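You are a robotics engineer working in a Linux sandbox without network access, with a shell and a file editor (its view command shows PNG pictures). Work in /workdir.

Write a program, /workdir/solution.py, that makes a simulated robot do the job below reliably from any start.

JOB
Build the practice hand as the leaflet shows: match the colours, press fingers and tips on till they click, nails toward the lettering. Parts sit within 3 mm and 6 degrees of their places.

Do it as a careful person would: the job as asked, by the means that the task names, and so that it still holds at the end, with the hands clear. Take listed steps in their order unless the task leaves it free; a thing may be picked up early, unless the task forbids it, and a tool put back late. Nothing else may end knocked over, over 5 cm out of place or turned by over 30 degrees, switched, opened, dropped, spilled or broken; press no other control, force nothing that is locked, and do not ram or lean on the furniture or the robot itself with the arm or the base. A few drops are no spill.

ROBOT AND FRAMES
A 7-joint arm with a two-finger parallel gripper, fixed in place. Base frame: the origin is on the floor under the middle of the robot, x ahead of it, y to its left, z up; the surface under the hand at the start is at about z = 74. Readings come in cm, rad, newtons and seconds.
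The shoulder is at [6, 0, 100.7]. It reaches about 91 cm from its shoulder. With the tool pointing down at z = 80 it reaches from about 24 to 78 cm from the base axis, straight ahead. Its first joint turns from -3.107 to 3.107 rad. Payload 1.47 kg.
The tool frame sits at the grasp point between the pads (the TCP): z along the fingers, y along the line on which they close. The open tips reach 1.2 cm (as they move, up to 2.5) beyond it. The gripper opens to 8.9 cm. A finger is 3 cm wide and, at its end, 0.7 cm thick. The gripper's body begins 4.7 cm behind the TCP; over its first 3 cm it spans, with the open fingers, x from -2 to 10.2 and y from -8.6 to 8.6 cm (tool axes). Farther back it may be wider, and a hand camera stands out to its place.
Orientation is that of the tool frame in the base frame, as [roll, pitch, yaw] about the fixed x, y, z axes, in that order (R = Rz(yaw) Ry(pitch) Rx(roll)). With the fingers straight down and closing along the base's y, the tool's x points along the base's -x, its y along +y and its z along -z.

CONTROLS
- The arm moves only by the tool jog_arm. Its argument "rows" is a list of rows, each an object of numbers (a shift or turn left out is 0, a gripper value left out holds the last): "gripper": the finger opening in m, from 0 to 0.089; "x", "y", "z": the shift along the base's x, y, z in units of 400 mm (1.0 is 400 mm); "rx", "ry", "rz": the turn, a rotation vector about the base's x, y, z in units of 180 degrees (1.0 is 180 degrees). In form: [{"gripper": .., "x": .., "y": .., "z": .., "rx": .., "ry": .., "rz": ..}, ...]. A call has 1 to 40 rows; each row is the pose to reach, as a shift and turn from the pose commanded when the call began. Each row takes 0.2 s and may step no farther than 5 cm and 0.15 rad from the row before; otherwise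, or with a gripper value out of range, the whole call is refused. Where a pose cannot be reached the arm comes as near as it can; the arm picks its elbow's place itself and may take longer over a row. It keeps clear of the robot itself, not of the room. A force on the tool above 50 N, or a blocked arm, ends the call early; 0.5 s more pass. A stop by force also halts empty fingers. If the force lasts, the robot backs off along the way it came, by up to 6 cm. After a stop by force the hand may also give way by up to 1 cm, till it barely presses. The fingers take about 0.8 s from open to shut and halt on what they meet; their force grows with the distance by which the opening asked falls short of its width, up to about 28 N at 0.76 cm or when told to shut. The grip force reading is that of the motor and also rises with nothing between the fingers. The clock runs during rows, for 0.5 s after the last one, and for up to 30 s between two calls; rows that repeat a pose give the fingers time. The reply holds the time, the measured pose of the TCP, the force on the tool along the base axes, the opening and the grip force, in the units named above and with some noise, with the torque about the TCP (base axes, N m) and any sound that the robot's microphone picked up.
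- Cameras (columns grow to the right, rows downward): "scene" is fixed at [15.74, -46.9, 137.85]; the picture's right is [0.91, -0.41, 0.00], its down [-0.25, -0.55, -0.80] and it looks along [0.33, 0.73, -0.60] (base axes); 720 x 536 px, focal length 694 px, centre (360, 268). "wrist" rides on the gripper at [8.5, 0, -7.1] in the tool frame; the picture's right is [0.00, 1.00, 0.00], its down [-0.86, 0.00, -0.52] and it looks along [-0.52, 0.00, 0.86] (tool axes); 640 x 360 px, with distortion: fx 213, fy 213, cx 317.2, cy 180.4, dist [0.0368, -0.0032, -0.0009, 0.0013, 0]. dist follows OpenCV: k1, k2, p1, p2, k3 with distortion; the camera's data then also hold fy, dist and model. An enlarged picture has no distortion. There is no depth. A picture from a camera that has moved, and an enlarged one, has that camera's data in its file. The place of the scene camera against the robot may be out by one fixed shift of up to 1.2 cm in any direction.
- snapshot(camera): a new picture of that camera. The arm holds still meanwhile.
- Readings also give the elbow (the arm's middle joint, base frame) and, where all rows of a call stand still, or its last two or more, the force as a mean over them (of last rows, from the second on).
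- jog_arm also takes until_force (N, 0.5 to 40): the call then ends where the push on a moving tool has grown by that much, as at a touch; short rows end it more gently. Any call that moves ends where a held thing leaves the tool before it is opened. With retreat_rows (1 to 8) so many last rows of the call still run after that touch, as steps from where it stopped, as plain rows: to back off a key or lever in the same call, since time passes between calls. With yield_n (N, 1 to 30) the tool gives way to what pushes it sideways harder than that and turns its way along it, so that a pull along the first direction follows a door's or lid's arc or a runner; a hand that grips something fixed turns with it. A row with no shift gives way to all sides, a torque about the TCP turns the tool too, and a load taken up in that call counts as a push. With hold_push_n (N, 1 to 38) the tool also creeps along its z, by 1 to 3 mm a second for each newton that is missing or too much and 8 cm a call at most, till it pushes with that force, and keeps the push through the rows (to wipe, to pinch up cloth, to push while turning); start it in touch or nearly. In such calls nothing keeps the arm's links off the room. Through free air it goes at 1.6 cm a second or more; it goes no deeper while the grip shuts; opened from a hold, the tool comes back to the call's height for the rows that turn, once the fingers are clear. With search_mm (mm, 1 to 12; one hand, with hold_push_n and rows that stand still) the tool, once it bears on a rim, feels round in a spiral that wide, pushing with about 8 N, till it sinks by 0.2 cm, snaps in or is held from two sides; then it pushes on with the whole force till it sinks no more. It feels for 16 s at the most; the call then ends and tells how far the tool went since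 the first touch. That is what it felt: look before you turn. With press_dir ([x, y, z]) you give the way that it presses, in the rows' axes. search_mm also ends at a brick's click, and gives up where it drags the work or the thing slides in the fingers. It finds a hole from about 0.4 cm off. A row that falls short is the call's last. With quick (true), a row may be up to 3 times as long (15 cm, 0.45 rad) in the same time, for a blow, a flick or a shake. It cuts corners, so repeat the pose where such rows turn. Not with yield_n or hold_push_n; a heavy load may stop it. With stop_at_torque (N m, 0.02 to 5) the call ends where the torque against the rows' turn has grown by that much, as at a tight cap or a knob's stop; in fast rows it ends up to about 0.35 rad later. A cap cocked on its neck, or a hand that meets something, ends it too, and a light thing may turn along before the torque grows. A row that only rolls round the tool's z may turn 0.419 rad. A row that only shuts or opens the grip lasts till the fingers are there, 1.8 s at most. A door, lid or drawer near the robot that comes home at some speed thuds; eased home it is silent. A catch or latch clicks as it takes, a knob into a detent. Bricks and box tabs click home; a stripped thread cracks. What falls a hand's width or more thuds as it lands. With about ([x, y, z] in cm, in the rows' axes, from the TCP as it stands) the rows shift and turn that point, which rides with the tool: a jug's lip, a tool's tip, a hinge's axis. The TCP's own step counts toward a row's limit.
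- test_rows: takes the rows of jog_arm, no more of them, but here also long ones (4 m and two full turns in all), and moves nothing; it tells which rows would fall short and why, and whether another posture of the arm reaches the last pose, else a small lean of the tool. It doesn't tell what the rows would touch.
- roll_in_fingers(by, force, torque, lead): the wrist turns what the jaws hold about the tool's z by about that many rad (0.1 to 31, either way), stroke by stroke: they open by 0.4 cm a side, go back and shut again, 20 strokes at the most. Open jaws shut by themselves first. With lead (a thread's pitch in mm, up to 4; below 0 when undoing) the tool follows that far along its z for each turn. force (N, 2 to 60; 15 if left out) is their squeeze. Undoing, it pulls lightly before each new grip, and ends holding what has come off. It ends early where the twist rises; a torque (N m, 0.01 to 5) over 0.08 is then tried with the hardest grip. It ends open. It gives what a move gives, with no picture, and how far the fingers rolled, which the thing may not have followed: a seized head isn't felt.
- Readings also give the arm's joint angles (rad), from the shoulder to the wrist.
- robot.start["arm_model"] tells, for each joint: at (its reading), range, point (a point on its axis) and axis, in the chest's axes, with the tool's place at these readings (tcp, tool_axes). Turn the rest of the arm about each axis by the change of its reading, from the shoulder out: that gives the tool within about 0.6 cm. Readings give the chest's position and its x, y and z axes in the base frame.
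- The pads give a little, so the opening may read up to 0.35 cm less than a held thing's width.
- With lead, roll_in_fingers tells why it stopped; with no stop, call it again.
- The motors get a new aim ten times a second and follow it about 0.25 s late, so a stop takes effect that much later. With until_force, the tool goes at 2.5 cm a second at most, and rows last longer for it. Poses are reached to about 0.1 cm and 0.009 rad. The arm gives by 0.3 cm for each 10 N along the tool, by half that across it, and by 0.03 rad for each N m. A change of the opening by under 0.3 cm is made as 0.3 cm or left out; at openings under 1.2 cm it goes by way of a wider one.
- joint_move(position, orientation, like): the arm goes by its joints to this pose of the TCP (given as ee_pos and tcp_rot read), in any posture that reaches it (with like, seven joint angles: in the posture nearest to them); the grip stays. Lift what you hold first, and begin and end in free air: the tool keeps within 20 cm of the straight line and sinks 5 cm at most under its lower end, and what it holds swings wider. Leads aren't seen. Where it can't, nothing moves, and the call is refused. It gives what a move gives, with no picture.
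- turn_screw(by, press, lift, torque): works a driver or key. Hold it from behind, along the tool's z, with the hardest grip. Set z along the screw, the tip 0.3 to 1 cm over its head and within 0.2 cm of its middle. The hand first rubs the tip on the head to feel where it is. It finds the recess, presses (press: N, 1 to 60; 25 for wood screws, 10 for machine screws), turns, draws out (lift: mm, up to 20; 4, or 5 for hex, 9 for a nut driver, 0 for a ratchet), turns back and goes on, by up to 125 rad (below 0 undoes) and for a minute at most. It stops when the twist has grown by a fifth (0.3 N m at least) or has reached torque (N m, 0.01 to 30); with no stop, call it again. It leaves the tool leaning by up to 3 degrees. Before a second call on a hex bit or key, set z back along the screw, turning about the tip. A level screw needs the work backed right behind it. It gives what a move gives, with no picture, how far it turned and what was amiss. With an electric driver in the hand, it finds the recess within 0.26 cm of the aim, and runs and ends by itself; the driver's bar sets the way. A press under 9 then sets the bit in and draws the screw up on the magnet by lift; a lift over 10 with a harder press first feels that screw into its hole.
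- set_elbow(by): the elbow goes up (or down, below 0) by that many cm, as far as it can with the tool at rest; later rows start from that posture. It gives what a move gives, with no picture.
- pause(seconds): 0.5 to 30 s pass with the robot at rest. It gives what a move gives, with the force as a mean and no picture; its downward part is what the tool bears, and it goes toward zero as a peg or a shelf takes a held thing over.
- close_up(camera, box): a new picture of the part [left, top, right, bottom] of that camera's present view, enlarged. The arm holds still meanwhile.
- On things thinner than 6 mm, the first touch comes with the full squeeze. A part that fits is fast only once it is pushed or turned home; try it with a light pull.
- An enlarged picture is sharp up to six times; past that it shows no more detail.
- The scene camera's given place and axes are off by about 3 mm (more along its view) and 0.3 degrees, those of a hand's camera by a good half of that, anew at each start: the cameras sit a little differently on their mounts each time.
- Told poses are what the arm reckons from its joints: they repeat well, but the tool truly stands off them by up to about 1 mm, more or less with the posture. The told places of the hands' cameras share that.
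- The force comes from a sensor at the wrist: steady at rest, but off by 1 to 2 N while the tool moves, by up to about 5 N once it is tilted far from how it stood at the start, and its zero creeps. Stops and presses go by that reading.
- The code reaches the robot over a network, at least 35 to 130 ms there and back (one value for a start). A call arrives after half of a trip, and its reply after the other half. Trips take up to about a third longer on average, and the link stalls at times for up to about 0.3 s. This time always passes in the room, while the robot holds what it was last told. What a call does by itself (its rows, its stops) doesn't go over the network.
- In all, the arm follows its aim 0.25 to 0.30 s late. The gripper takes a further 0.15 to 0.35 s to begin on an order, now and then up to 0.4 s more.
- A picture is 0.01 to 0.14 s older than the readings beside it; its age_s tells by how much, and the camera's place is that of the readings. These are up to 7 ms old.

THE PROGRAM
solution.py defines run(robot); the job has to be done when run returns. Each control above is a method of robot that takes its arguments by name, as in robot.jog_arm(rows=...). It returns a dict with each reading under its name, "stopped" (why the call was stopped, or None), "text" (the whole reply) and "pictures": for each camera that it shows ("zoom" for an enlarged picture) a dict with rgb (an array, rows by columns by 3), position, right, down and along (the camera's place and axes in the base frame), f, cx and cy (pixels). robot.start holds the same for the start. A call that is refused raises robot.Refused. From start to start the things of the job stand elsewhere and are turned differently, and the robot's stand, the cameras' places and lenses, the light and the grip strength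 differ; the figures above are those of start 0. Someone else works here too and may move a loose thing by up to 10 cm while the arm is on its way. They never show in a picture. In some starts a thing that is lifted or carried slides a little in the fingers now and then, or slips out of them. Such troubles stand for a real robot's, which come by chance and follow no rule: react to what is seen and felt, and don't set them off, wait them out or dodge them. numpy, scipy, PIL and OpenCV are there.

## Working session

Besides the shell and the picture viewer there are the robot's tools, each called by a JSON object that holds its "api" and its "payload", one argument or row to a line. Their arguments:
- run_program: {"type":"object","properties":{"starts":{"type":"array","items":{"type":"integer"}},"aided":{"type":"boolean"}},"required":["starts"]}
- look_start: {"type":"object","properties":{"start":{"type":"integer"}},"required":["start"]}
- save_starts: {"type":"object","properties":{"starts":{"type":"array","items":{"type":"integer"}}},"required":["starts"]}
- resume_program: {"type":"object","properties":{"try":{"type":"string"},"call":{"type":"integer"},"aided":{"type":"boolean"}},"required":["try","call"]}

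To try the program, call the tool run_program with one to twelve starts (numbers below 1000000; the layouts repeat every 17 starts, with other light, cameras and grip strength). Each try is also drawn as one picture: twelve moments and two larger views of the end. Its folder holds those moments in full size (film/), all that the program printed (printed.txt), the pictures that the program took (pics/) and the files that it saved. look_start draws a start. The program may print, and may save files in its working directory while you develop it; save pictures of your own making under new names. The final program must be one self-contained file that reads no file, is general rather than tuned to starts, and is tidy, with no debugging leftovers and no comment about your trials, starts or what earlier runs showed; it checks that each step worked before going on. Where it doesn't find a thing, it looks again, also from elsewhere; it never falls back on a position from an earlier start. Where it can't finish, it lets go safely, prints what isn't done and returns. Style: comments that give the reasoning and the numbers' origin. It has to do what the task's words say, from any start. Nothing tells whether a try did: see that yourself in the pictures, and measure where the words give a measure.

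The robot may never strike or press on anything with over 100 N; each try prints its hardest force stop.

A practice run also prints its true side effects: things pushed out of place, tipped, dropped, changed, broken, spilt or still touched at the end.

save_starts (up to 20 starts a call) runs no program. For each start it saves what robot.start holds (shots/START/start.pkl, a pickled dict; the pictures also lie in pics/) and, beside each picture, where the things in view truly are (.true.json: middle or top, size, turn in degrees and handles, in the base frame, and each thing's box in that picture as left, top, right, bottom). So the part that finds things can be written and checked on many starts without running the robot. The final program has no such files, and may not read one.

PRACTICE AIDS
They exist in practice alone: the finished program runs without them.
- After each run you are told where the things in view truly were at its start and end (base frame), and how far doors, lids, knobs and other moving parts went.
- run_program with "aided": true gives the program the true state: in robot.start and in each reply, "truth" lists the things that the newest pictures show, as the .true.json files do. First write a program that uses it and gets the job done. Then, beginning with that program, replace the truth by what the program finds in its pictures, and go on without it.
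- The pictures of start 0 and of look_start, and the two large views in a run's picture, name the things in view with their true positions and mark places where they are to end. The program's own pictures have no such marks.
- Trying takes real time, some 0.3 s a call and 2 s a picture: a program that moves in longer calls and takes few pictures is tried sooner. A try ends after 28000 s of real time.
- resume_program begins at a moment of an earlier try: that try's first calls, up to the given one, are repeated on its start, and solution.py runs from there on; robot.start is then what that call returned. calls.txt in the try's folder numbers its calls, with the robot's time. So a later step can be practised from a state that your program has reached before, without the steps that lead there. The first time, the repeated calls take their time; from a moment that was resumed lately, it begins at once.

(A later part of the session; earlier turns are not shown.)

```bash
cd /workdir; cat src/i_scout.py src/j_build.py
```

```text
# ---------------------------------------------------------------- going about and looking

class Trouble(Exception):
    """A step did not go as planned."""


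class Scout:
    """Moves the hand about and keeps what is known of the world up to date."""
    TOUCH = 4.0       # newtons: twice the error of the force reading in motion
    SURE = 0.62       # a right fit finds 0.75 of its edges or more, a wrong one under 0.6

    def __init__(self, robot):
        self.arm, self.world = Arm(robot), World()
        self.plan = Planner(self.arm, self.world)
        self.holds = self.grasp = None          # the part in the jaws, and how it is held

    def cargo(self):
        return self.holds and (self.holds.solid, self.grasp.held)

    def approach(self, goal, opening=None):
        """Goes straight to a pose near things, and stops at a touch."""
        self.arm.jog(goal, opening=opening, step=0.5, until_force=self.TOUCH + 1)
        if self.arm.reply["stopped"] or apart(self.arm.tool, goal) > 0.3:
            raise Trouble(self.arm.reply["stopped"] or "the arm falls short")

    def rise(self, clutter, least=0):
        """Goes straight up till the hand is free to travel."""
        goal = self.plan.above(self.arm.aim, self.arm.opening, self.cargo(), clutter, least)
        if apart(goal, self.arm.aim) > 0.1:
            self.arm.jog(goal, step=2.0)

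    def travel(self, goal, joints, clutter, opening=None):
        arm = self.arm
        self.rise(clutter)
        widest = max(arm.opening, opening or 0)
        poses = None if joints is None else self.plan.route(goal, joints, clutter, self.cargo(), widest)
        if poses is None:
            raise Trouble("no clear way")
        arm.jog(*poses, opening=opening)
        TRACE("travelled", len(poses), joints, arm.joints - joints)
        if arm.reply["stopped"] or apart(arm.tool, goal) > 0.5 or twist(arm.tool, goal) > 3:
            raise Trouble(arm.reply["stopped"] or "the arm falls short")

    def face(self, target, yaw, slant, distance, off, screens=(), clutter=None):
        """Brings the camera to a viewpoint."""
        clutter = clutter or self.world.clutter()
        found = self.plan.viewpoint(target, yaw, slant, distance, off, clutter, self.cargo(), screens)
        if found is None:
            raise Trouble("no viewpoint")
        self.travel(*found, clutter)

    def overlook(self, point):
        """Looks down on a point from over the height of the leaflet, whatever stands around."""
        point = np.append(point[:2], self.world.level)
        sky = Clutter([], [], self.world.level + 27)
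        self.rise(self.world.clutter() if self.world.boards else sky)
        self.face(point, self.plan.bearing(point) + 180, 0, 42.5, 20, clutter=sky)
        return self.arm.view(point, 100)

    def tiles(self, point):
        """Views of 42 by 60 cm about a point, at 15 pixels to the cm."""
        yaw = heading(self.arm.tool[:3, 0])
        return [self.arm.view(carry(upright(point, yaw), place), 12)
                for place in block((-9, 9), (-9, 9), (0,))]

    def close_view(self, part, pose=None):
        return self.arm.view(part.centre(pose), 1.1 * part.solid.radius + 0.4)

    def sweep(self, near):
        """Places to search from, all round the robot, the nearest to a point first."""
        bearing = self.plan.bearing(near)
        return [carry(upright(self.plan.chain.shoulder, bearing + more), 55 * X)
                for more in (0, 35, -35, 70, -70)]

    def survey(self):
        """Finds the boards, the base, the leaflet and all the parts."""
        arm, world = self.arm, self.world
        views = [View(picture, camera_pose(picture)) for picture in (arm.lenses["scene"],)]
        views.append(arm.view(carry(arm.tool, 30 * Z), 100))
        for view in views:
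            view.balance()
        seen = [points.mean(0) for view in views
                for points in patches(view, "board", world.level + BOARD_THICK, 60, 600)]
        seen = [point for point in seen if 25 < self.plan.distance(point) < 95]
        middle = [(np.min(seen, 0) + np.max(seen, 0)) / 2] if seen else []
        wide, calibrated = [], False
        for point in middle + seen + self.sweep(arm.tool[:3, 3]):
            wide.append(self.overlook(point))
            arm.gains = arm.gains * wide[-1].balance()
            if not calibrated:
                calibrated = arm.calibrate()
                arm.grip(8.9)
            boards = find_boards(wide, world.level)
            if all(pose is not None for pose in boards):
                break
        else:
            raise Trouble("the boards are not to be seen")
        TRACE("calibrated", calibrated, arm.mount_error[:3, 3], arm.gains)
        places = [pose[:3, 3] for pose in boards]
        tiles = [arm.view((places[0] + places[1]) / 2, 13)]
        for place in sorted(places, key=self.plan.distance, reverse=True):
            for side in (-8, 8):        # two viewpoints tell heights
                wide.append(self.overlook(carry(upright(place, self.plan.bearing(place)), side * Y)))
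                tiles += self.tiles(place)
        for board, pose in zip(BOARDS, boards):
            solid = board_solid(board[0])
            pose = face_pins(board, fit(solid, pose, tiles, flat(pose, 0.05))[0], tiles)
            world.boards.append((solid, pose))
            world.fixtures.append((pins_solid(*board[1:]), pose))
            world.marks.extend(carry(pose, solid.points))
        if not self.recognise(world.base, tiles + wide):
            self.seek(world.base, (places[0] + places[1]) / 2)
        leaflet = find_leaflet(wide, world.base.pose)
        if leaflet is None:
            raise Trouble("the leaflet is not to be seen")
        world.fixtures.append((leaflet_solid(), leaflet))
        world.marks.extend(carry(leaflet, [[-21, 0, 0], [21, 0, 0]]))
        # A finger's peg may pass for a nail, but not the other way round: tips come last.
        for part in sorted(world.parts[1:], key=lambda p: p.kind == "tip"):
            self.recognise(part, tiles)
        for part in world.parts[1:]:
            if part.pose is None:
                self.seek(part, places[part.kind in ("ring", "palm")])
        world.marks.extend(part.centre() for part in world.parts)
        TRACE("survey", views=tiles + wide)

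    def recognise(self, part, views):
        """Searches views for a part; tells whether it was found."""
        world = self.world
        others = [thing for thing in world.things(part) if part is not world.base or thing in world.fixtures]
        floor = world.level + (part is not world.base) * BOARD_THICK / 2
        found = search(part, views, floor, others)
        TRACE("recognise", part, found)
        if not found or found[0][0] < self.SURE:
            return False
        pose = found[0][1]
        if part is world.base:
            side = lettering(pose, views)
            TRACE("lettering", side)
            if abs(side) < 0.05:
                return False
            pose = pose @ turn(Z, 180 * (side < 0))
        world.move(part, pose)
        return True

    def seek(self, part, near):
        """Searches for a part: about a point first, then all over the table."""
        world = self.world
        if not part.built:
            part.pose = None
        around = [carry(upright(near, self.plan.bearing(near)), offset)
                  for offset in ((0, 0, 0), (-8, 14, 0), (-8, -14, 0))]
        for point in around + [pose[:3, 3] for _, pose in world.boards] + self.sweep(near):
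            wide = self.overlook(point)
            if self.recognise(part, self.tiles(np.append(point[:2], world.level)) + [wide]):
                return
        raise Trouble(f"the {part.name} is not to be seen")

    def confirm(self, part, views, prior=None):
        """Fits a part anew where it is thought to be; tells whether it is there."""
        pose, quality = fit(part.solid, part.pose, views, prior or resting(part, part.pose, 0.25),
                            self.world.things(part) + self.carried())
        TRACE("confirm", part, pose, quality, views=views)
        if quality >= self.SURE:
            self.world.move(part, pose)
        return quality >= self.SURE

    def carried(self):
        return [(self.holds.solid, self.arm.tool @ self.grasp.held)] if self.holds else []

    def look_over(self, part, yaw):
        """Looks down on a loose part and on those around it."""
        world, centre = self.world, part.centre()
        self.face(centre, yaw, 0, 16 + 2 * part.solid.radius, 14, world.things(part))
        close, around = self.close_view(part), [self.arm.view(centre, radius) for radius in (6.5, 13)]
        lost = [] if self.confirm(part, [close]) else [part]
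        for other in world.parts[1:]:
            if other is not part and other.pose is not None and not other.built:
                views = [view for view in around if in_sight(other, view, world.things(other))]
                if views and not self.confirm(other, views[:1], near(other.pose, 0.2, 5)):
                    lost.append(other)
        places = [other.centre() for other in lost]
        for other in lost:
            other.pose = None
        for other in lost:
            self.recognise(other, around + [close])
        for other, place in zip(lost, places):
            if other.pose is None:
                self.seek(other, place)
        if part in lost:
            raise Trouble(f"the {part.name} has moved")


# ---------------------------------------------------------------- building

def in_jaws(part, tool, held, play):
    """A prior for a held part.  The pads centre it and keep it square to them; between them it
    may have slid or swung by play times the usual error, and a round part may have rolled."""
    back, pinch = inverse(tool), carry(inverse(held), 1.5 * Z)

    def prior(pose):
        moved = carry(back @ pose, pinch) - 1.5 * Z
        turned = np.degrees(cv2.Rodrigues((back @ pose @ inverse(held))[:3, :3])[0][:, 0])
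        rolled = turned @ held[:3, 2] * (part.kind in ("finger", "tip"))
        turned = (turned - rolled * held[:3, 2]) / [1, play, 1]
        return np.hstack([moved / [0.05 * play, 0.05, 0.05 * play], turned, rolled / (1 + play)])
    return prior


class Builder(Scout):
    """Takes the parts and puts them together."""

    def grips(self):
        """Whether the opening fits the held part; the pads give by up to 0.35 cm."""
        return -0.6 < self.arm.opening - self.grasp.width < 0.35

    def check_grip(self):
        """Measures how the part sits in the jaws."""
        arm, part = self.arm, self.holds
        if not self.grips():
            raise Trouble(f"the {part.name} is not in the jaws")
        guess = arm.tool @ self.grasp.held
        view = self.close_view(part, guess)
        pose, quality = fit(part.solid, guess, [view], in_jaws(part, arm.tool, self.grasp.held, 1),
                            reaches=(0.25, 0.15, 0.1, 0.08))
        TRACE("held", part, pose, quality, guess, views=[view])
        if quality < 0.75:
            slid, better = fit(part.solid, guess, [view], in_jaws(part, arm.tool, self.grasp.held, 8),
                               reaches=(0.9, 0.7, 0.5, 0.35, 0.2, 0.12, 0.08))
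            TRACE("held", part, slid, better, guess, views=[view])
            if better > max(quality + 0.15, self.SURE):
                pose, quality = slid, better
        if quality > self.SURE:
            self.grasp = self.grasp._replace(held=inverse(arm.tool) @ pose)

    def let_go(self):
        """Opens the jaws a little, notes where the part is and draws the hand up from it."""
        part, grasp = self.holds, self.grasp
        part.pose, part.misses = self.arm.tool @ grasp.held, []
        self.holds = self.grasp = None
        self.arm.grip(max(self.arm.opening, grasp.width) + 1.0)
        self.rise(self.world.clutter(), 2)

    def take(self, part):
        arm, plan, world = self.arm, self.plan, self.world
        grasp = plan.grasp(part)
        self.look_over(part, heading(-grasp.tool[:3, 0]) if grasp else plan.bearing(part.centre()) + 180)
        grasp = plan.grasp(part, like=grasp and grasp.tool)
        if grasp is None:
            raise Trouble(f"no way to take the {part.name}")
        TRACE("grasp", part, grasp)
        clutter = world.clutter()
        hover = plan.above(grasp.tool, grasp.opening, None, clutter, 2)
        self.travel(hover, plan.posture(hover, clutter, grasp.joints), clutter, grasp.opening)
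        if not self.confirm(part, [self.close_view(part)], near(part.pose, 0.08, 2)):
            raise Trouble(f"the {part.name} has moved")
        grasp = plan.grasp(part, like=grasp.tool, within=20)
        if grasp is None:
            raise Trouble(f"no way to take the {part.name}")
        TRACE("grasp", part, grasp)
        arm.jog(plan.above(grasp.tool, grasp.opening, None, world.clutter(), 2), opening=grasp.opening)
        arm.jog(grasp.tool, step=0.5, until_force=self.TOUCH)
        if arm.reply["stopped"]:
            if arm.tool[2, 3] - grasp.tool[2, 3] > 0.25:
                part.misses.append(grasp.tool)
                raise Trouble(f"the hand touched something over the {part.name}")
            arm.jog(shift(0.08 * Z) @ arm.tool)         # off the floor
        arm.grip(0.0)
        held = inverse(arm.tool) @ grasp.tool @ grasp.held
        held[1, 3] = grasp.held[1, 3]           # the jaws centre it
        self.holds, self.grasp = part, grasp._replace(held=held)
        if not self.grips():
            self.let_go()
            part.misses.append(grasp.tool)
            raise Trouble(f"the jaws missed the {part.name}")
        part.pose = None
        self.rise(world.clutter(), 2)
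        self.check_grip()

    def set_down(self):
        """Puts the held part on a free place, upright if that is what it was taken for."""
        arm, plan, part = self.arm, self.plan, self.holds
        landing = plan.landing(part, self.grasp._replace(tool=arm.tool))
        if landing is None:
            raise Trouble(f"no place for the {part.name}")
        tool, joints = landing
        wanted, clutter = tool @ self.grasp.held, self.world.clutter()
        hover = plan.above(tool, arm.opening, self.cargo(), clutter, 2)
        self.travel(hover, plan.posture(hover, clutter, joints), clutter)
        self.check_grip()
        tool = wanted @ inverse(self.grasp.held)
        arm.jog(shift(1.2 * Z) @ tool)
        arm.jog(shift(-0.5 * Z) @ tool, step=0.3, until_force=self.TOUCH - 1)
        TRACE("set down", arm.tool[:3, 3] - tool[:3, 3])
        self.let_go()

    def look_at_host(self, part, yaw):
        """Looks down on the place where a part is to go.  Returns the view."""
        world = self.world
        host, top = world.host(part), carry(world.seat(part), world.depth(part) * Z)
        self.face(top, yaw, 0, 15, 4, world.things())
        wide = self.arm.view(world.base.centre(), 10)
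        if not self.confirm(world.base, [wide], near(world.base.pose, 0.15, [0.1, 0.1, 1])):
            self.seek(world.base, world.base.centre())
            raise Trouble("the base has moved")
        return self.arm.view(top, 3.5 if host.kind == "finger" else 6.5)

    def mount(self):
        """Puts the held part on its seat."""
        arm, plan, world, part = self.arm, self.plan, self.world, self.holds
        host, depth = world.host(part), world.depth(part)

        def seat():
            seats = plan.seats(part, self.grasp.held, world.clutter())
            if not seats:
                raise Trouble(f"the seat of the {part.name} is out of reach")
            return min(seats, key=lambda s: twist(s[0], arm.tool))

        def sharp(cm):
            return near(host.pose, cm, [0.4, 0.4, 1])

        top = self.look_at_host(part, heading(-seat()[0][:3, 0]))
        self.confirm(host, [top], sharp([0.2, 0.2, 0.05]))
        tool, joints = seat()
        clutter = world.clutter()
        hover = plan.above(tool, arm.opening, self.cargo(), clutter, depth + 1)
        self.travel(hover, plan.posture(hover, clutter, joints), clutter)
        self.check_grip()
        view = arm.view(carry(world.seat(part), depth * Z), 3.5 if host.kind == "finger" else 5)
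        if not self.confirm(host, [view], sharp(0.06)):
            raise Trouble(f"the {host.name} has moved")
        tool = seat()[0]
        self.approach(shift((depth + 0.4) * Z) @ tool)
        TRACE("over", views=[arm.view(carry(world.seat(part), depth * Z), 2.5)])
        arm.jog(shift(-0.2 * Z) @ tool, step=0.3, until_force=self.TOUCH + 1)
        TRACE("slid", arm.tool[:3, 3] - tool[:3, 3])
        if arm.tool[2, 3] - tool[2, 3] > depth - 0.3:
            arm.jog(arm.aim, arm.aim, hold_push_n=10, search_mm=3, press_dir=[0, 0, -1])
            TRACE("searched", arm.tool[:3, 3] - tool[:3, 3])
        if part.kind in ("finger", "tip"):
            start = arm.aim
            for deeper in (0.3, 0.6, 0.9, 1.15, 1.3):
                arm.jog(frame(start[:3, :3], [*start[:2, 3], tool[2, 3] - deeper]), step=0.15, pressing=True)
                TRACE("pushed", deeper, arm.tool[:3, 3] - tool[:3, 3], arm.force)
                if "click" in arm.reply["text"]:
                    TRACE("text", arm.reply["text"][-300:])
                    break
            arm.jog(arm.tool, step=0.5, pressing=True)
        self.let_go()
        part.pose = world.seat(part)
        part.built = True
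        self.confirm(part, [self.close_view(part)], near(part.pose, [0.05, 0.05, 0.3], [1, 1, 5]))
        TRACE("seated", part)

    def build(self, part):
        for attempt in range(8):
            TRACE("build", part, attempt)
            try:
                if not self.holds:
                    if part.pose is None:
                        self.seek(part, self.arm.tool[:3, 3])
                    self.take(part)
                if self.grasp.use == "fit":
                    self.mount()
                    return
                self.set_down()
            except (Trouble, self.arm.robot.Refused) as trouble:
                print(trouble)
                if self.holds and not self.grips():
                    self.holds = self.grasp = None
        raise Trouble(f"the {part.name} is not built in")


def run(robot):
    builder = Builder(robot)
    builder.survey()
    for part in builder.world.parts[1:]:
        builder.build(part)
```

```bash
cd /workdir; cat src/c_vision.py src/d_find.py
```

```text
# ---------------------------------------------------------------- pictures

def ramp(value, low, high):
    """0 at low, 1 at high (either may be the greater one)."""
    return np.clip((value - low) / (high - low), 0, 1)


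class View:
    """An undistorted picture with its camera's pose (x right, y down, z along).  The gains undo
    the camera's colour cast; hand lists what rode with the camera, as (solid, pose)."""

    def __init__(self, picture, pose, gains=(1, 1, 1), hand=()):
        raw = cv2.GaussianBlur(picture["rgb"].astype(np.float32), (0, 0), 0.7)
        self.rgb, self.clipped = raw * np.float32(gains), ramp(raw[..., 0], 232, 250)
        self.hand = list(hand)
        self.pose, self.eye = pose, pose[:3, 3]
        self.f, self.centre = picture["f"], np.array([picture["cx"], picture["cy"]])
        self.size = np.array(self.rgb.shape[1::-1])
        self.maps = {}

    def project(self, points):
        local = (np.asarray(points, float) - self.eye) @ self.pose[:3, :3]
        return self.centre + self.f * local[..., :2] / np.maximum(local[..., 2:], 1e-3)

    def rays(self, pixels):
        flat = (np.asarray(pixels, float) - self.centre) / self.f
        return unit(np.concatenate([flat, np.ones_like(flat[..., :1])], -1)) @ self.pose[:3, :3].T

    def on_level(self, pixels, z):
        rays = self.rays(pixels)
        return self.eye + rays * (z - self.eye[2]) / np.minimum(rays[..., 2:], -1e-3)

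    def scale(self, point):
        """Pixels to the cm at a point."""
        return self.f / max((point - self.eye) @ self.pose[:3, 2], 1e-3)

    def shows(self, pixels, margin=0):
        return np.all((pixels >= margin) & (pixels < self.size - margin), axis=-1)

    def read(self, image, pixels):
        """The image at a two-dimensional array of places; pixel i spans i to i + 1."""
        return cv2.remap(image, (pixels - 0.5).astype(np.float32), None, cv2.INTER_LINEAR,
                         borderMode=cv2.BORDER_REPLICATE)

    def logs(self):
        if "logs" not in self.maps:
            self.maps["logs"] = cv2.split(np.log(cv2.GaussianBlur(self.rgb, (0, 0), 0.7) + 6))
        return self.maps["logs"]

    def balance(self):
        """Gives the green boards their usual colour, if they show, and returns the gains.  They
        are known by how their colour ratios differ from the commonest ones, the wood's."""
        r, g, b = self.logs()
        u, v, lit = r - g, g - b, g > 4.2
        counts, us, vs = np.histogram2d(u[lit], v[lit], (60, 50), ((0, 0.6), (0.2, 0.7)))
        i, j = np.unravel_index(cv2.GaussianBlur(counts, (0, 0), 1.5).argmax(), counts.shape)
        board = (np.hypot(u - us[i] + 0.38, v - vs[j] + 0.22) < 0.11) & lit
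        board = cv2.erode(board.astype(np.uint8), np.ones((3, 3))) > 0
        if board.sum() < 1500:
            return np.ones(3)
        gains = np.array([114, 135, 118]) / np.median(self.rgb[board], axis=0)
        self.rgb, self.maps = self.rgb * np.float32(gains), {}
        return gains

    def share(self, colour):
        """How surely each pixel has a colour, 0 to 1.  The ratios u = ln(R/G) and v = ln(G/B)
        do not change with shade; the limits lie between the materials' measured clusters."""
        if colour not in self.maps:
            r, g, b = self.logs()
            u, v = r - g, g - b
            # Skin is pinker than wood by 0.13.  Where the red clips, the blue alone tells.
            pink = np.maximum(u - 0.7 * v, self.clipped * (0.34 - v))
            lit = ramp(np.maximum(np.maximum(r, g), b), 3.3, 3.7)
            rules = dict(
                red=lambda: (ramp(u, 0.5, 0.75), ramp(v / (abs(u) + 0.01), 0.5, 0.3),
                             ramp(v, -0.45, -0.25), lit),
                orange=lambda: (ramp(u - 0.12 * v, 0.42, 0.56), lit,
                                ramp(v / (abs(u) + 0.01), 0.3, 0.5)),
                green=lambda: (ramp(u, 0.05, -0.1), ramp(v - u, 0.45, 0.7), ramp(v, 0.15, 0.3)),
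                blue=lambda: (ramp(v, -0.05, -0.3), ramp(u, 0.15, 0.0)),
                purple=lambda: (ramp(v, -0.02, -0.25), ramp(u, 0.05, 0.2),
                                ramp(u + 2 * v, 0.6, 0.3)),
                gold=lambda: (ramp(v - u, 0.2, 0.4), ramp(v, 0.45, 0.6), ramp(u, -0.12, -0.02)),
                board=lambda: (ramp(u, 0.02, -0.08), ramp(v - u, 0.7, 0.45), ramp(v, -0.1, 0.03)),
                skin=lambda: (ramp(pink, 0.03, 0.1), ramp(u, 0.7, 0.5), ramp(v, -0.02, 0.1),
                              ramp(r, 3.9, 4.3)),
                wood=lambda: (ramp(abs(u - 0.7 * v), 0.16, 0.08), ramp(v, 0.15, 0.25),
                              ramp(v, 0.75, 0.6), ramp(r, 3.9, 4.3)),
                white=lambda: (ramp(abs(u - 0.04), 0.12, 0.08), ramp(abs(v - 0.06), 0.17, 0.1),
                               ramp(g, 4.2, 4.5)),
                black=lambda: (np.maximum(ramp(r, 4.4, 4.0), ramp(v, 0.22, 0.12)
                                          * ramp(abs(u - 0.04), 0.13, 0.08)),))
            self.maps[colour] = np.prod(rules[colour](), axis=0)
        return self.maps[colour]

    def blobs(self, colour, least):
        """Pixel lists of a colour's patches of so many pixels at least, the largest first."""
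        count, labels, stats, _ = cv2.connectedComponentsWithStats(
            (self.share(colour) > 0.5).astype(np.uint8))
        order = [i for i in 1 + np.argsort(-stats[1:, 4]) if stats[i, 4] >= least]
        return [np.argwhere(labels == i)[:, ::-1] + 0.5 for i in order[:20]]


def first_met(things, eye, rays):
    """Depth and colour of what each ray meets first among things, given as (solid, pose)."""
    depth, colours = np.full(len(rays), np.inf), np.full(len(rays), "", object)
    for solid, pose in things:
        to = carry(pose, solid.middle) - eye
        if np.any(to @ to - (rays @ to) ** 2 < solid.radius ** 2):
            reach, piece = solid.cast(pose, eye, rays)
            nearer = reach < depth
            depth[nearer] = reach[nearer]
            colours[nearer] = np.array(solid.colours, object)[piece[nearer]]
    return depth, colours


def outline(solid, pose, view, others=()):
    """Points (in the solid's frame) at which its edges should show in a view, with their
    outward normals in the picture and the colour within ("" for a crease)."""
    spacing = max(3.0, view.scale(carry(pose, solid.middle)) * min(solid.radius, 4) / 25)
    points, normals, colours = [], [], []

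    def along(corners, pixels, colour):
        steps = np.diff(pixels, axis=0)
        lengths = np.linalg.norm(steps, axis=1)
        ends = np.cumsum(lengths)
        at = np.arange(spacing / 2, ends[-1], max(spacing, ends[-1] / 300))
        edge = np.searchsorted(ends, at)
        part = 1 - (ends[edge] - at) / lengths[edge]
        points.append(corners[edge] + part[:, None] * (corners[edge + 1] - corners[edge]))
        normals.append(unit(steps[edge][:, ::-1] * [1, -1]))
        colours.extend([colour] * len(at))

    for colour, corners in zip(solid.colours, solid.corners):
        if colour:
            pixels = view.project(carry(pose, corners))
            hull = cv2.convexHull(pixels.astype(np.float32), returnPoints=False)[:, 0]
            hull = np.append(hull, hull[0])
            along(corners[hull], pixels[hull], colour)
    for start, end, normal in solid.creases:
        if unit(view.eye - carry(pose, start)) @ pose[:3, :3] @ normal > 0.2:
            ends = np.array([0.9 * start + 0.1 * end, 0.1 * start + 0.9 * end])
            along(ends, view.project(carry(pose, ends)), "")
    points, normals, colours = np.vstack(points), np.vstack(normals), np.array(colours, object)
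    pixels = view.project(carry(pose, points))
    keep = view.shows(pixels, 4) & (points[:, 2] > solid.lowest)
    points, normals, colours, pixels = points[keep], normals[keep], colours[keep], pixels[keep]
    # An edge shows where its own colour lies just within it, and neither that colour nor
    # anything nearer lies just beyond it.
    away = np.linalg.norm(carry(pose, points) - view.eye, axis=1)
    rays = view.rays(np.vstack([pixels - normals, pixels + 1.5 * normals]))
    depth, met = (a.reshape(2, -1) for a in first_met([(solid, pose), *others, *view.hand], view.eye, rays))
    edge = (met[0] == colours) & (met[1] != colours) & (depth[1] > away - 0.12)
    keep = np.where(colours == "", depth.min(0) > away - 0.4, edge & (depth[0] > away - 1.5))
    return points[keep], normals[keep], colours[keep]


def find_edges(view, pixels, normals, colours, reach, scale):
    """How far out along each normal the edge lies, within reach pixels (nan where none)."""
    width = 2 + int(scale > 50)
    # A body's rim takes on the colour of its surroundings: look up to 1.2 mm within it.
    within = width + 1 + int(0.12 * scale)
    steps = np.arange(-int(reach) - within - width, int(reach) + 3 * width + 1)
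    places = pixels[:, None] + steps[:, None] * normals[:, None]
    rgb = view.read(view.rgb, places)

    def sides(profile):
        sums = np.cumsum(profile, axis=1)
        means = (sums[:, width:] - sums[:, :-width]) / width
        return means[:, :-width], means[:, width:]

    middles = steps[width:-width] + 0.5
    change = np.linalg.norm(np.subtract(*sides(np.sqrt(rgb))), axis=2)
    score = change / (change + 0.7)
    for colour in set(colours) - {""}:
        own = colours == colour
        inner, outer = sides(view.read(view.share(colour), places[own]))
        inner = cv2.dilate(inner, np.ones((1, within)), anchor=(within - 1, 0))
        score[own] *= inner - cv2.erode(outer, np.ones((1, width)), anchor=(0, 0))
    score *= (1 - 0.4 * (middles / (reach + 1)) ** 2) * (np.abs(middles) <= reach + 0.5)
    best = score.argmax(1)
    # The colours tell which edge it is; the steepest change beside it tells just where.
    close = np.clip(best[:, None] + np.arange(-2, 3), 0, len(middles) - 1)
    weight = np.linalg.norm(np.subtract(*sides(rgb)), axis=2)[np.arange(len(best))[:, None], close]
    weight = np.maximum(weight - 0.6 * weight.max(1, keepdims=True), 1e-6)
    offset = (weight * middles[close]).sum(1) / weight.sum(1)
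    found = score.max(1) > np.where(colours == "", 0.35, 0.15)
    return np.where(found & view.shows(pixels + offset[:, None] * normals, 2), offset, np.nan)


def fit(solid, pose, views, prior, others=(), reaches=(0.5, 0.35, 0.2, 0.12, 0.08)):
    """Moves a solid till its edges lie on those of the views.  prior(pose) gives what is known
    beforehand, as errors in standard deviations.  Returns the pose and the share of the edges
    that were found in place (the mean over its colours, so that a peg counts as a body does)."""
    for reach in (*reaches, None):
        about = carry(pose, solid.middle)
        rows, errors, hits = [], [], {}
        for view in views:
            scale = view.scale(about)
            if not view.shows(view.project(about), -scale * solid.radius) or scale > 1000:
                continue
            points, normals, colours = outline(solid, pose, view, others)
            if len(points) < 8:
                continue
            points = carry(pose, points)
            pixels = view.project(points)
            span = max(2.0, (reach or reaches[-1]) * scale)
            offset = find_edges(view, pixels, normals, colours, span, scale)
            found = np.isfinite(offset)
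            offset = np.nan_to_num(offset)
            for colour in set(colours):
                good = found & (np.abs(offset) < max(1.5, 0.05 * scale))
                hits.setdefault(colour, []).extend(good[colours == colour])
            slope = np.stack([np.sum((view.project(points + 0.01 * axis) - pixels) * normals, 1)
                              for axis in (X, Y, Z)], 1) / 0.01
            # Errors of neighbouring points go together: a view counts as 30 points, each good
            # to half a pixel and 0.1 mm, or to a part of the span while that is wide.
            sigma = 0.5 + 0.01 * scale + 0.1 * span
            weight = found * np.sqrt(30 / max(len(points), 30) / (1 + (3 * offset / span) ** 2))
            rows.append(np.hstack([slope, np.cross(points - about, slope)]) * weight[:, None] / sigma)
            errors.append(offset * weight / sigma)
        if not rows:
            return pose, 0.0
        if reach is None:
            counts = np.sqrt([len(h) for h in hits.values()])
            return pose, float(np.average([np.mean(h) for h in hits.values()], weights=counts))
        known = prior(pose)
        rows.append(np.stack([prior(nudge(pose, 1e-4 * e, about)) - known for e in np.eye(6)], 1) / 1e-4)
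        rows.append(np.diag([1, 1, 1, 3, 3, 3]) / reach)       # no leaps beyond what was searched
        errors += [-known, np.zeros(6)]
        pose = nudge(pose, np.linalg.lstsq(np.vstack(rows), np.hstack(errors), rcond=None)[0], about)


def near(guess, cm, degrees):
    """A prior: the pose is within so many cm and degrees of a guess, along the guess's axes."""
    back = inverse(guess)

    def prior(pose):
        local = back @ pose
        return np.hstack([local[:3, 3] / cm, np.degrees(cv2.Rodrigues(local[:3, :3])[0][:, 0]) / degrees])
    return prior


# ---------------------------------------------------------------- recognising the parts

class Part:
    """A part of the kit and what is known about it."""

    def __init__(self, kind, colour, solid):
        self.kind, self.colour, self.solid = kind, colour, solid
        self.name = f"{colour} {kind}" if colour else kind
        self.pose = None          # where it was last seen; None while it is not known
        self.built = False
        self.misses = []          # tool poses at which taking it from there has failed
        # Points well within each piece: they must show the piece's colour from any side.
        self.probes = {}
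        for own, corners in zip(solid.colours, solid.corners):
            if own:
                extremes = corners[np.hstack([corners.argmin(0), corners.argmax(0)])]
                self.probes.setdefault(own, []).extend(0.6 * extremes + 0.4 * corners.mean(0))

    def centre(self, pose=None):
        return carry(self.pose if pose is None else pose, self.solid.middle)

    def stands(self):
        return angle(self.pose[:3, 2], Z) < 30


def make_parts():
    """The parts in the order of the leaflet."""
    def both(colours):
        return ([Part("finger", c, finger_solid(c)) for c in colours]
                + [Part("tip", c, tip_solid(c)) for c in colours])
    return ([Part("base", None, base_solid()), Part("ring", None, ring_solid()),
             Part("palm", None, palm_solid())] + both(COLOURS[:1]) + both(COLOURS[1:]))


def resting(part, guess, height_known=0.5):
    """A prior for a part at rest about as guessed: upright on the flat, or lying, perhaps
    with one end on a pin or on a board's edge."""
    level = part.kind != "ring" and angle(guess[:3, 2], Z) < 30
    up, height = inverse(guess)[:3, :3] @ Z, part.centre(guess)[2]

    def prior(pose):
        lean = pose[:2, 2] / 0.01 if level else (pose[2, :3] - up) / [0.5, 0.5, 0.15]
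        return np.append(lean, (part.centre(pose)[2] - height) / height_known)
    return prior


def likeness(part, poses, view):
    """A quick test of many poses: how well the probes show their colours."""
    poses, score = np.array(poses), 0.0
    any_own = np.max([view.share(colour) for colour in part.probes], axis=0)
    for colour, probes in part.probes.items():
        pixels = view.project(np.einsum("nij,pj->npi", poses[:, :3, :3], probes) + poses[:, None, :3, 3])
        # A piece may hide another, so any colour of the part earns half.
        shown = (view.read(view.share(colour), pixels) + view.read(any_own, pixels)) / 2
        share = 1.0 if colour == "skin" else 0.6 / max(len(part.probes) - 1, 1)
        score = score + share * np.mean(shown * view.shows(pixels), axis=1)
    return score / (1.6 if "skin" in part.probes else 0.6)


def patches(view, colour, z, least, most):
    """A colour's patches as points on the level z, those of a fitting area (cm2) only."""
    for pixels in view.blobs(colour, 6):
        points = view.on_level(pixels, z)
        middle = points.mean(0)
        ray = unit(middle - view.eye)
        area = len(pixels) * (ray @ view.pose[:3, 2]) / view.scale(middle) ** 2
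        if least <= area <= most and ray[2] < -0.3:
            yield points


def anchored(poses, anchor, view, pixel):
    """The poses, moved level so that their anchor point shows at a pixel."""
    return [shift(view.on_level(pixel, carry(p, anchor)[2]) - carry(p, anchor)) @ p for p in poses]


def guesses(part, view, floor):
    """Groups of poses for a part on the level floor, a group for each mark of it in a view."""
    headings = range(0, 360, 15)
    if part.kind == "finger":
        anchor = (FINGER_LENGTH[part.colour] + PEG_HEIGHT / 2) * Z
        for points in patches(view, part.colour, floor + 1, 0.08, 1.6):
            pixel = view.project(points).mean(0)
            yield anchored([upright(floor * Z, 0)], anchor, view, pixel)
            yield anchored([lying((floor + 0.95) * Z, h) for h in headings], anchor, view, pixel)
    elif part.kind == "tip":
        for points in patches(view, part.colour, floor + 1, 0.08, 4.5):
            pixel = view.project(points).mean(0)
            for lies, rolls in ((False, [0]), (True, [125, -125]), (True, [0, 60, -60, 180])):
                poses = [lying((floor + 0.9) * Z, h, roll) if lies else upright(floor * Z, h)
                         for h in headings for roll in rolls]
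                # The whole nail may show, or just its free end.
                yield [p for z in (2.2, 2.6, 3.0) for p in anchored(poses, [0, -0.8, z], view, pixel)]
    elif part.kind == "palm":
        for colour, (x, z) in PALM_PEGS.items():
            anchor = [x, 0, z + PEG_HEIGHT / 2]
            for points in patches(view, colour, floor + 5, 0.08, 1.6):
                pixel = view.project(points).mean(0)
                yield anchored([upright(floor * Z, h) for h in range(0, 360, 5)], anchor, view, pixel)
                yield anchored([lying((floor + 1.4) * Z, h, roll) for h in range(0, 360, 5)
                                for roll in (0, 180)], anchor, view, pixel)
    elif part.kind == "ring":
        for points in patches(view, "gold", floor + 1, 6, 35):
            for more in (0, 45, 90, 135):
                yield [upright([*points.mean(0)[:2], floor], long_axis(points) + more)]
    else:
        for points in patches(view, "black", floor + 1, 70, 220):
            yield [upright([*points.mean(0)[:2], floor], long_axis(points))]


def long_axis(points):
    return heading(np.linalg.eigh(np.cov(points[:, :2].T))[1][:, 1])


def hidden(point, view, others, slack):
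    """Whether a point is out of a view, or lies more than slack behind something else."""
    depth = first_met([*others, *view.hand], view.eye, unit(point - view.eye)[None])[0][0]
    return depth < np.linalg.norm(point - view.eye) - slack or not view.shows(view.project(point), 5)


def overlaps(part, pose, others):
    """Whether a part at a pose would lie within other things."""
    probes = carry(pose, next(iter(part.probes.values())))
    return any(solid.contains(at, probes).mean() > 0.3 for solid, at in others)


def in_sight(part, view, others):
    """Whether a view shows enough of a part to tell if it is still there."""
    probes = carry(part.pose, np.vstack(list(part.probes.values())))
    probes = probes[::len(probes) // 20 + 1]
    return (view.scale(part.centre()) > 9 and view.shows(view.project(probes), 8).all()
            and np.mean([hidden(probe, view, others, 0.5) for probe in probes]) < 0.3)


def search(part, views, floor, others=()):
    """Poses at which the views show a part, as (quality, pose), the best first."""
    tries = []
    for view in views:
        for poses in guesses(part, view, floor):
            scores = likeness(part, poses, view)
            pose = poses[scores.argmax()]
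            if (scores.max() > 0.55 and not overlaps(part, pose, others)
                    and not hidden(part.centre(pose), view, others, part.solid.radius)):
                tries.append((scores.max(), pose, view))
    tries.sort(key=lambda t: -t[0])
    fits, begun = [], []
    for _, pose, view in tries:
        if len(begun) < 10 and not any(alike(part, pose, other, 0.4, 12) for other in begun):
            begun.append(pose)
            prior = resting(part, pose)
            pose, quality = fit(part.solid, pose, [view], prior, others, (0.6, 0.5, 0.35, 0.2))
            if quality > 0.3 and not overlaps(part, pose, others):
                fits.append((quality, pose, prior))
    fits.sort(key=lambda t: -t[0])
    found, begun = [], []
    for _, pose, prior in fits:
        if len(begun) < 4 and not any(alike(part, pose, other, 0.3, 10) for other in begun):
            begun.append(pose)
            found.append(fit(part.solid, pose, views, prior, others)[::-1])
    return sorted(found, key=lambda t: -t[0])


def alike(part, a, b, cm, degrees):
    """Whether two poses of a part are the same within limits, as far as its shape tells."""
    across = angle(a[:3, 0], b[:3, 0])
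    across = dict(finger=0, ring=min(across, 180 - across)).get(part.kind, across)
    return (np.linalg.norm(part.centre(a) - part.centre(b)) < cm
            and max(angle(a[:3, 2], b[:3, 2]), across) < degrees)


# ---------------------------------------------------------------- recognising the rest

def roughness(pose, points, views, colour=None):
    """The fine contrast at some points of a thing, relative to its brightness there; nan where
    no view shows them all (in the colour, if one is given)."""
    seen = []
    for view in views:
        pixels = view.project(carry(pose, points))[None]
        scale = view.scale(carry(pose, points[0]))
        if scale > 8 and view.shows(pixels, 2).all() and (
                colour is None or view.read(view.share(colour), pixels).mean() > 0.85):
            grey = view.rgb[..., 1]
            fine, coarse = (view.read(cv2.blur(grey, (int(1 + cm * scale),) * 2), pixels)
                            for cm in (0.1, 1.0))
            seen.append(np.std(fine - coarse) / (coarse.mean() + 20))
    return np.mean(seen) if seen else np.nan


def lettering(base, views):
    """How much more print the base shows on its -y side than on the other; 0 if not seen."""
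    strip = block(np.arange(-2.7, 2.7, 0.1), np.arange(-4.8, -3.2, 0.1), (BASE_SIZE[2],))
    near_side, far_side = (roughness(base @ turn(Z, yaw), strip, views) for yaw in (0, 180))
    return np.nan_to_num(near_side - far_side)


def flat(guess, height_known):
    """A prior for a thing that stands flat at about the guess's height."""
    return lambda pose: np.append(pose[:2, 2] / 0.002, (pose[2, 3] - guess[2, 3]) / height_known)


def find_boards(views, level):
    """The poses of the two boards, up to half a turn; None for one that is not seen."""
    fits = []
    for view in views:
        for points in patches(view, "board", level + BOARD_THICK, 120, 600):
            middle, _, yaw = cv2.minAreaRect(points[:, :2].astype(np.float32))
            for which, more in itertools.product((0, 1), (0, 90)):
                guess = upright([*middle, level], yaw + more)
                pose, quality = fit(board_solid(BOARDS[which][0]), guess, [view], flat(guess, 0.05),
                                    reaches=(2, 1.5, 1, 0.6, 0.4))
                fits.append((quality, which, pose))
    found = [None, None]
    for quality, which, pose in sorted(fits, key=lambda t: -t[0]):
        other = found[1 - which]
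        if quality > 0.45 and found[which] is None and (other is None or apart(other, pose) > 15):
            found[which] = pose
    return found


def face_pins(board, pose, views):
    """The board's pose or the half-turned one, whichever has its pins where some show."""
    _, places, _, height = board
    spot = block(np.linspace(-0.6, 0.6, 9), np.linspace(-0.6, 0.6, 9), (BOARD_THICK + height / 2,))

    def evidence(pose):      # a plain board is rough by about 0.01, one with a pin by 0.08
        return np.nansum([min(roughness(pose @ shift(x, y, 0), spot, views, "board"), 0.07) - 0.04
                          for x, y in places])
    return max(pose, pose @ turn(Z, 180), key=evidence)


def find_leaflet(views, base):
    """The leaflet's pose, from its white face with wood before it and beside it; or None."""
    solid = leaflet_solid()
    inside = [(x, 0.45 * up, 0.89 * up) for x in np.linspace(-19.5, 19.5, 9) for up in (1.5, 3)]
    before = [(x, -1.5, 0) for x in np.linspace(-19.5, 19.5, 9)]
    beside = [(x, 0.45 * up, 0.89 * up) for x in (-23, 23) for up in (1, 3, 5)]
    places = base[:3, 3] + block(np.arange(-46, 47, 1.5), np.arange(-46, 47, 1.5), (0,))
    best = (0.0, None)
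    for yaw in range(0, 360, 4):
        axes = turn(Z, yaw)[:3, :3]
        away = (places - base[:3, 3]) @ axes
        ahead = places[(away[:, 1] > 7) & (away[:, 1] < 35) & (np.abs(away[:, 0]) < 25)]
        score = 1.0
        for colour, probes in (("white", inside), ("wood", before), ("wood", beside)):
            pixels = [view.project(ahead[:, None] + probes @ axes.T) for view in views]
            seen = sum(view.shows(p) for view, p in zip(views, pixels))
            shown = sum(view.read(view.share(colour), p) * view.shows(p) for view, p in zip(views, pixels))
            score = score * np.mean((shown + 0.1) / (seen + 0.2), axis=1)
        best = max(best, (score.max(), upright(ahead[score.argmax()], yaw)), key=lambda t: t[0])
    if best[0] > 0.4:
        return fit(solid, best[1], views, flat(best[1], 0.05), reaches=(1.5, 1, 0.6))[0]
```

```bash
cd /workdir; cat exp/trace.py mk.sh lg.sh build.sh off.py ed.py dev.py; ls runs
```

```text
# ======== development harness
import pickle, os, time, traceback, glob
NAMES=lambda p:{'base':'hand base','ring':'wrist ring','palm':'plastic palm'}.get(p.kind) or ('plastic thumb' if p.name=='red finger' else p.colour+(' pegged finger' if p.kind=='finger' else ' nailed fingertip'))
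KNOWN=('stopped','time_s','ee_pos','tcp_rot','wrist_force','ft_torque','opening','grip_force','joint angles','elbow','chest position','chest axes','text','truth','pictures',"joints allow a turn about the tool's z of")
class G: n=0; truth={}; b=None; log=None; t=0; k=0
def R(x,d=2): return '['+' '.join(('%.'+str(d)+'f')%v for v in np.ravel(x))+']'
def LOG(*a):
    G.log.write('%d t%.0f '%(G.n,G.t)+' '.join(R(x) if isinstance(x,np.ndarray) else '%.2f'%x if isinstance(x,float) else str(x) for x in a)+'\n'); G.log.flush()
class Spy:
    def __init__(s,robot): s.robot,s.start,s.Refused=robot,robot.start,robot.Refused
    def __getattr__(s,name):
        def call(**kw):
            try: r=getattr(s.robot,name)(**kw)
            except s.Refused as e: G.n+=1; LOG('  REFUSED',name,e,{k:R(v) for k,v in kw.items() if k!='rows'},R(G.b.arm.joints)); raise
            G.n+=1; G.t=r.get('time_s',G.t)
            for t in r.get('truth') or []: G.truth[t['name']]=dict(t,n=G.n)
            if 'ee_pos' in r:
                o={k:v for k,v in kw.items() if k not in('rows','position','orientation','like','press_dir')}
                LOG('  .',name[:3],len(kw.get('rows',[])) or '',o or '',R(r['ee_pos']),'F',R(r['wrist_force'],1),'o',r['opening'],r['grip_force'],(r['stopped'] or '').replace('the force on the tool changed by as much as was asked','FORCE').split(';')[0][:80],{k:v for k,v in r.items() if k not in KNOWN and not k.startswith('stop') and (k!='mean force' or 'hold_push_n' in kw)} or '')
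                if 'search_mm' in kw: LOG('   text',r['text'][:400].replace('\n',' | '))
            return r
        return call
def vs_truth(part,pose):
    t=G.truth.get(NAMES(part))
    if not t: return ''
    return 'T(%d) d%s tilt %.0f/%d yaw %.0f/%d'%(G.n-t['n'],R(part.centre(pose)-t['centre']),angle(pose[:3,2],Z),t['tilt'],heading(pose[:3,0]),t['yaw'])
def overlay(views,things,tag):
    os.makedirs('ov',exist_ok=True)
    for j,v in enumerate(views):
        im=np.clip(v.rgb[:,:,::-1],0,255).astype(np.uint8).copy()
        for i,(so,T) in enumerate(things):
            try: P,n,c=outline(so,T,v,[t for k,t in enumerate(things) if k!=i])
            except Exception: continue
            for p in v.project(carry(T,P)): im[int(p[1]),int(p[0]):int(p[0])+2]=(255,255,0)
        cv2.imwrite('ov/%04d_%s_%d.jpg'%(G.n,tag.replace(' ','-'),j),im)
def keep(tag,**kw):
    os.makedirs('fits',exist_ok=True); G.k+=1
    kw['views']=[dict(jpg=cv2.imencode('.jpg',np.clip(v.raw[:,:,::-1],0,255).astype(np.uint8),[1,97,cv2.IMWRITE_JPEG_SAMPLING_FACTOR,cv2.IMWRITE_JPEG_SAMPLING_FACTOR_444])[1],f=v.f,c=v.centre,pose=v.pose,hand=getattr(v,'hand_at',None)) for v in kw['views']]
    pickle.dump(dict(kw,state=state(),truth=G.truth),open('fits/%04d_%d_%s.pkl'%(G.n,G.k,tag.replace(' ','-')),'wb'))
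_vi=View.__init__
def _init(s,picture,pose,gains=(1,1,1),hand=()):
    _vi(s,picture,pose,gains,hand); s.raw=picture['rgb']
    if hand and G.b: s.hand_at=(G.b.arm.opening,G.b.arm.tool)
View.__init__=_init
def state():
    b=G.b; w=b.world
    return dict(parts=[{k:v for k,v in vars(p).items() if k not in('solid','probes')} for p in w.parts],boards=[p for _,p in w.boards],fixtures=[p for _,p in w.fixtures],marks=w.marks,
        mount=b.arm.mount_error,gains=b.arm.gains,holds=b.holds and b.holds.name,grasp=b.grasp and tuple(b.grasp),tool=b.arm.tool,joints=b.arm.joints,opening=b.arm.opening,n=G.n)
def restore(b,st):
    w=b.world
    for p,d in zip(w.parts,st['parts']): vars(p).update(d)
    w.boards=[(board_solid(B[0]),P) for B,P in zip(BOARDS,st['boards'])]
    w.fixtures=list(zip([pins_solid(*B[1:]) for B in BOARDS]+[leaflet_solid()],st['fixtures'])); w.marks=st['marks']
    b.arm.mount_error,b.arm.gains=st['mount'],st['gains']
    b.holds=next((p for p in w.parts if p.name==st['holds']),None); b.grasp=st['grasp'] and Grasp(*st['grasp'])
def TRACE(tag,*a,views=()):
    b=G.b; w=b.world
    if tag=='recognise':
        p,f=a; LOG(tag,p.name,[round(q,2) for q,P in f],vs_truth(p,f[0][1]) if f else '')
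    elif tag=='confirm':
        p,P,q=a; LOG(tag if views[0].scale(p.centre())>35 or q<0.7 else 'cfm',p.name,'q',q,'v%d'%len(views),'moved',p.centre(P)-p.centre(),'%.1f'%twist(P,p.pose),vs_truth(p,P))
        if views[0].scale(p.centre())>25 or q<0.7:
            overlay(views[-1:],[(p.solid,P)]+w.things(p)+b.carried(),'c_'+p.name); keep('c_'+p.name,name=p.name,pose=P,views=views)
    elif tag=='held':
        p,P,q,g=a; T=b.arm.tool; LOG(tag,p.name,'q',q,'slid',T[:3,:3].T@(p.centre(P)-p.centre(g)),'turned',R(np.degrees(T[:3,:3].T@rotvec(P@inverse(g))),1),vs_truth(p,P))
        overlay(views,[(p.solid,P)],'h_'+p.name); keep('h_'+p.name,name=p.name,pose=P,views=views)
    elif tag=='grasp':
        p,g=a; LOG(tag,p.name,g.use,'merit',float(g.merit),'lean %.0f'%angle(g.tool[:3,2],-Z),'camz %.2f'%g.tool[2,0],'w',float(g.width),'open',float(g.opening),'q',R(g.joints,1))
    elif tag=='seated':
        p=a[0]; d=inverse(w.seat(p))@p.pose; LOG(tag,p.name,d[:3,3],R(np.degrees(rotvec(d)),1),vs_truth(p,p.pose))
    elif tag=='build':
        LOG('==== build',a[0].name,a[1],'cpu %.0f'%time.process_time()); os.makedirs('state',exist_ok=True); pickle.dump(state(),open('state/%d.pkl'%G.n,'wb'))
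    elif tag=='travelled':
        LOG('cfm' if abs(a[2]).max()<0.3 else '',tag,a[0],R(a[1],1),R(a[2],1))
    else:
        LOG(tag,*[x.name if isinstance(x,Part) else x for x in a])
        if views:
            overlay(views,w.things()+w.boards*(tag=='survey')+b.carried(),tag)
            if tag=='survey': keep(tag,views=views)
_print=print
def print(*a):
    if G.log is not __import__('sys').stdout and G.log: LOG('PRINT',*a)
    _print(*a)
_bi=Builder.__init__
def _binit(s,robot):
    _bi(s,robot); G.b=s
    if RESUME:
        restore(s,pickle.load(open('/workdir/runs/%s/state/%d.pkl'%RESUME,'rb'))); s.survey=lambda:None; G.n=RESUME[1]
Builder.__init__=_binit
_bb=Builder.build
def _build(s,part):
    if STOP and part.name==STOP: raise SystemExit
    if not part.built: _bb(s,part)
Builder.build=_build
_run=run
def run(robot):
    G.log=open('log.txt','w')
    if RESUME:
        st=pickle.load(open('/workdir/runs/%s/start.pkl'%RESUME[0],'rb')); robot.start['arm_model']=st['arm_model']; now=dict(robot.start); robot.start.update(st)
    pickle.dump(dict(robot.start),open('start.pkl','wb'))
    spy=Spy(robot)
    if RESUME:
        _an=Arm.__init__
        def _ainit(s,r): _an(s,r); s.note(robot.jog_arm(rows=[dict(z=0.0)]))
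        Arm.__init__=_ainit
    try: _run(spy)
    except SystemExit: pass
    except Exception: LOG(traceback.format_exc()); _print(traceback.format_exc()[-600:])
    LOG('END cpu %.0f'%time.process_time())
#!/bin/bash
# mk.sh [STOP part name] [resume run] [call]: dev build with tracing into solution.py
cd /workdir; ./build.sh; 
( cat sol.py exp/trace.py; echo "STOP='$1'"; if [ -n "$2" ]; then echo "RESUME=('$2',$3)"; else echo "RESUME=None"; fi ) > solution.py; python3 -c "import ast;ast.parse(open('solution.py').read())"
#!/bin/bash
# lg.sh run [from call] [to call] [all]: the log of a run
f=runs/$1/log.txt; awk -v a=${2:-0} -v b=${3:-99999} '($1+0>=a && $1+0<=b) || $1 !~ /^[0-9]+$/' $f | sed -E "s/\{'stops so far[^}]*\}//" | if [ -n "$4" ]; then cat; else grep -v -E '^[0-9]+ t[0-9]+   \. (jog [0-9]+|joi )  \[.*[0-9]  $| cfm |^ '; fi | cut -c1-190
#!/bin/bash
cd /workdir; cat src/[a-z]_*.py > ${1:-sol.py}
# offline access to a run's saved state
import sys,types,pickle,glob,os
src=open('/workdir/sol.py').read()+open('/workdir/exp/trace.py').read()+"STOP=None\nRESUME=None\n"
exec(compile(src,'sol+trace','exec'),globals())
from mont import mont
class Fake:
    Refused=RuntimeError
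    def __init__(s,run): s.start=pickle.load(open(f'/workdir/runs/{run}/start.pkl','rb'))
def builder(run,st):
    G.log=sys.stdout
    b=Builder(Fake(run))
    if not isinstance(st,dict): st=pickle.load(open(f'/workdir/runs/{run}/state/{st}.pkl','rb'))
    restore(b,st); b.arm.tool,b.arm.joints,b.arm.opening=st['tool'],st['joints'],st['opening']; return b
def part(b,name): return next(p for p in b.world.parts if p.name==name)
def views_of(d):
    return [View(dict(rgb=cv2.imdecode(v['jpg'],1)[:,:,::-1],f=v['f'],cx=v['c'][0],cy=v['c'][1]),v['pose'],d['state']['gains'],[(jaws_solid(v['hand'][0]),v['hand'][1])] if v['hand'] else []) for v in d['views']]
def fitfile(run,pat):
    f=sorted(glob.glob(f'/workdir/runs/{run}/fits/{pat}*'))[-1]; d=pickle.load(open(f,'rb')); G.truth=d['truth']; return builder(run,d['state']),views_of(d),d
def draw(v,things,others=()):
    im=np.clip(v.rgb[:,:,::-1],0,255).astype(np.uint8).copy()
    for i,(so,T) in enumerate(things):
        try: P,n,c=outline(so,T,v,[t for k,t in enumerate(things) if k!=i]+list(others))
        except Exception: continue
        for p in v.project(carry(T,P)): im[int(p[1]),int(p[0]):int(p[0])+2]=(255,255,0)
    return im
PAL=dict(red=(0,0,255),orange=(0,128,255),green=(0,200,0),blue=(255,60,0),purple=(200,0,160),gold=(0,255,255),board=(130,130,40),skin=(200,190,255),wood=(30,60,90),white=(255,255,255),black=(60,60,60))
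def classes(view):
    S=np.stack([view.share(c) for c in PAL]); im=np.array(list(PAL.values()),np.uint8)[S.argmax(0)]; im[S.max(0)<0.5]=0; return im
np.set_printoptions(precision=2,suppress=True,linewidth=200)
def sub(f,a,b,n=1):
    f='/workdir/'+(f if '/' in f else 'src/'+[x for x in __import__('os').listdir('/workdir/src') if x.startswith(f+'_')][0])
    s=open(f).read(); assert s.count(a)==n,(f,a,s.count(a)); open(f,'w').write(s.replace(a,b))
def between(f,a,b,new):
    f='/workdir/'+(f if '/' in f else 'src/'+[x for x in __import__('os').listdir('/workdir/src') if x.startswith(f+'_')][0])
    s=open(f).read(); assert s.count(a)==1,(f,a,s.count(a)); i=s.index(a); j=len(s) if b is None else s.index(b,i+1); open(f,'w').write(s[:i]+new+s[j:])
import pickle,sys,time
import sol
from sol import *
from mont import mont
def V(l,gains=(1,1,1)):
    p=l['pic'] if 'pic' in l else l
    R=np.array([p['right'],p['down'],p['along']]).T; u,_,vt=np.linalg.svd(R)
    return View(p,frame(u@vt,p['position']),gains)
def load(run): return pickle.load(open(f'runs/{run}/log.pkl','rb'))
def draw(view,things,others=(),up=1,crop=None):
    im=np.clip(view.rgb[:,:,::-1],0,255).astype(np.uint8)
    im=cv2.resize(im,None,fx=up,fy=up,interpolation=cv2.INTER_CUBIC)
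    for i,(s,T) in enumerate(things):
        try: P,n,c=outline(s,T,view,[t for j,t in enumerate(things) if j!=i]+list(others))
        except Exception as e: continue
        for p,cc in zip(view.project(carry(T,P))*up,c):
            im[int(p[1]),int(p[0])]=(255,255,0) if cc in('skin','black','gold','board') else (255,255,255)
            if up>1 or True: im[int(p[1]),min(int(p[0])+1,im.shape[1]-1)]=im[int(p[1]),int(p[0])]
    return im
PAL=dict(red=(0,0,255),orange=(0,128,255),green=(0,200,0),blue=(255,60,0),purple=(200,0,160),gold=(0,255,255),board=(130,130,40),skin=(200,190,255),wood=(30,60,90),white=(255,255,255),black=(60,60,60))
def classes(view):
    S=np.stack([view.share(c) for c in PAL]); im=np.array(list(PAL.values()),np.uint8)[S.argmax(0)]; im[S.max(0)<0.5]=0; return im
import json,glob
def truth(s):
    T={}
    for f in glob.glob(f'/workdir/shots/{s}/pics/*.true.json'):
        d=json.load(open(f)); d=d if isinstance(d,list) else d.get('things',d)
        for t in d: T[t['name']+(str(int(t['size'][0])) if 'board' in t['name'] else '')]=t
    return T
002_start16
003_start0
004_start0
005_start0
006_start13
007_start15
007_start2
007_start4
007_start8
008_start0
011_start0
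011_start9
012_start0
013_start0
013_start9
014_start0
014_start9
```

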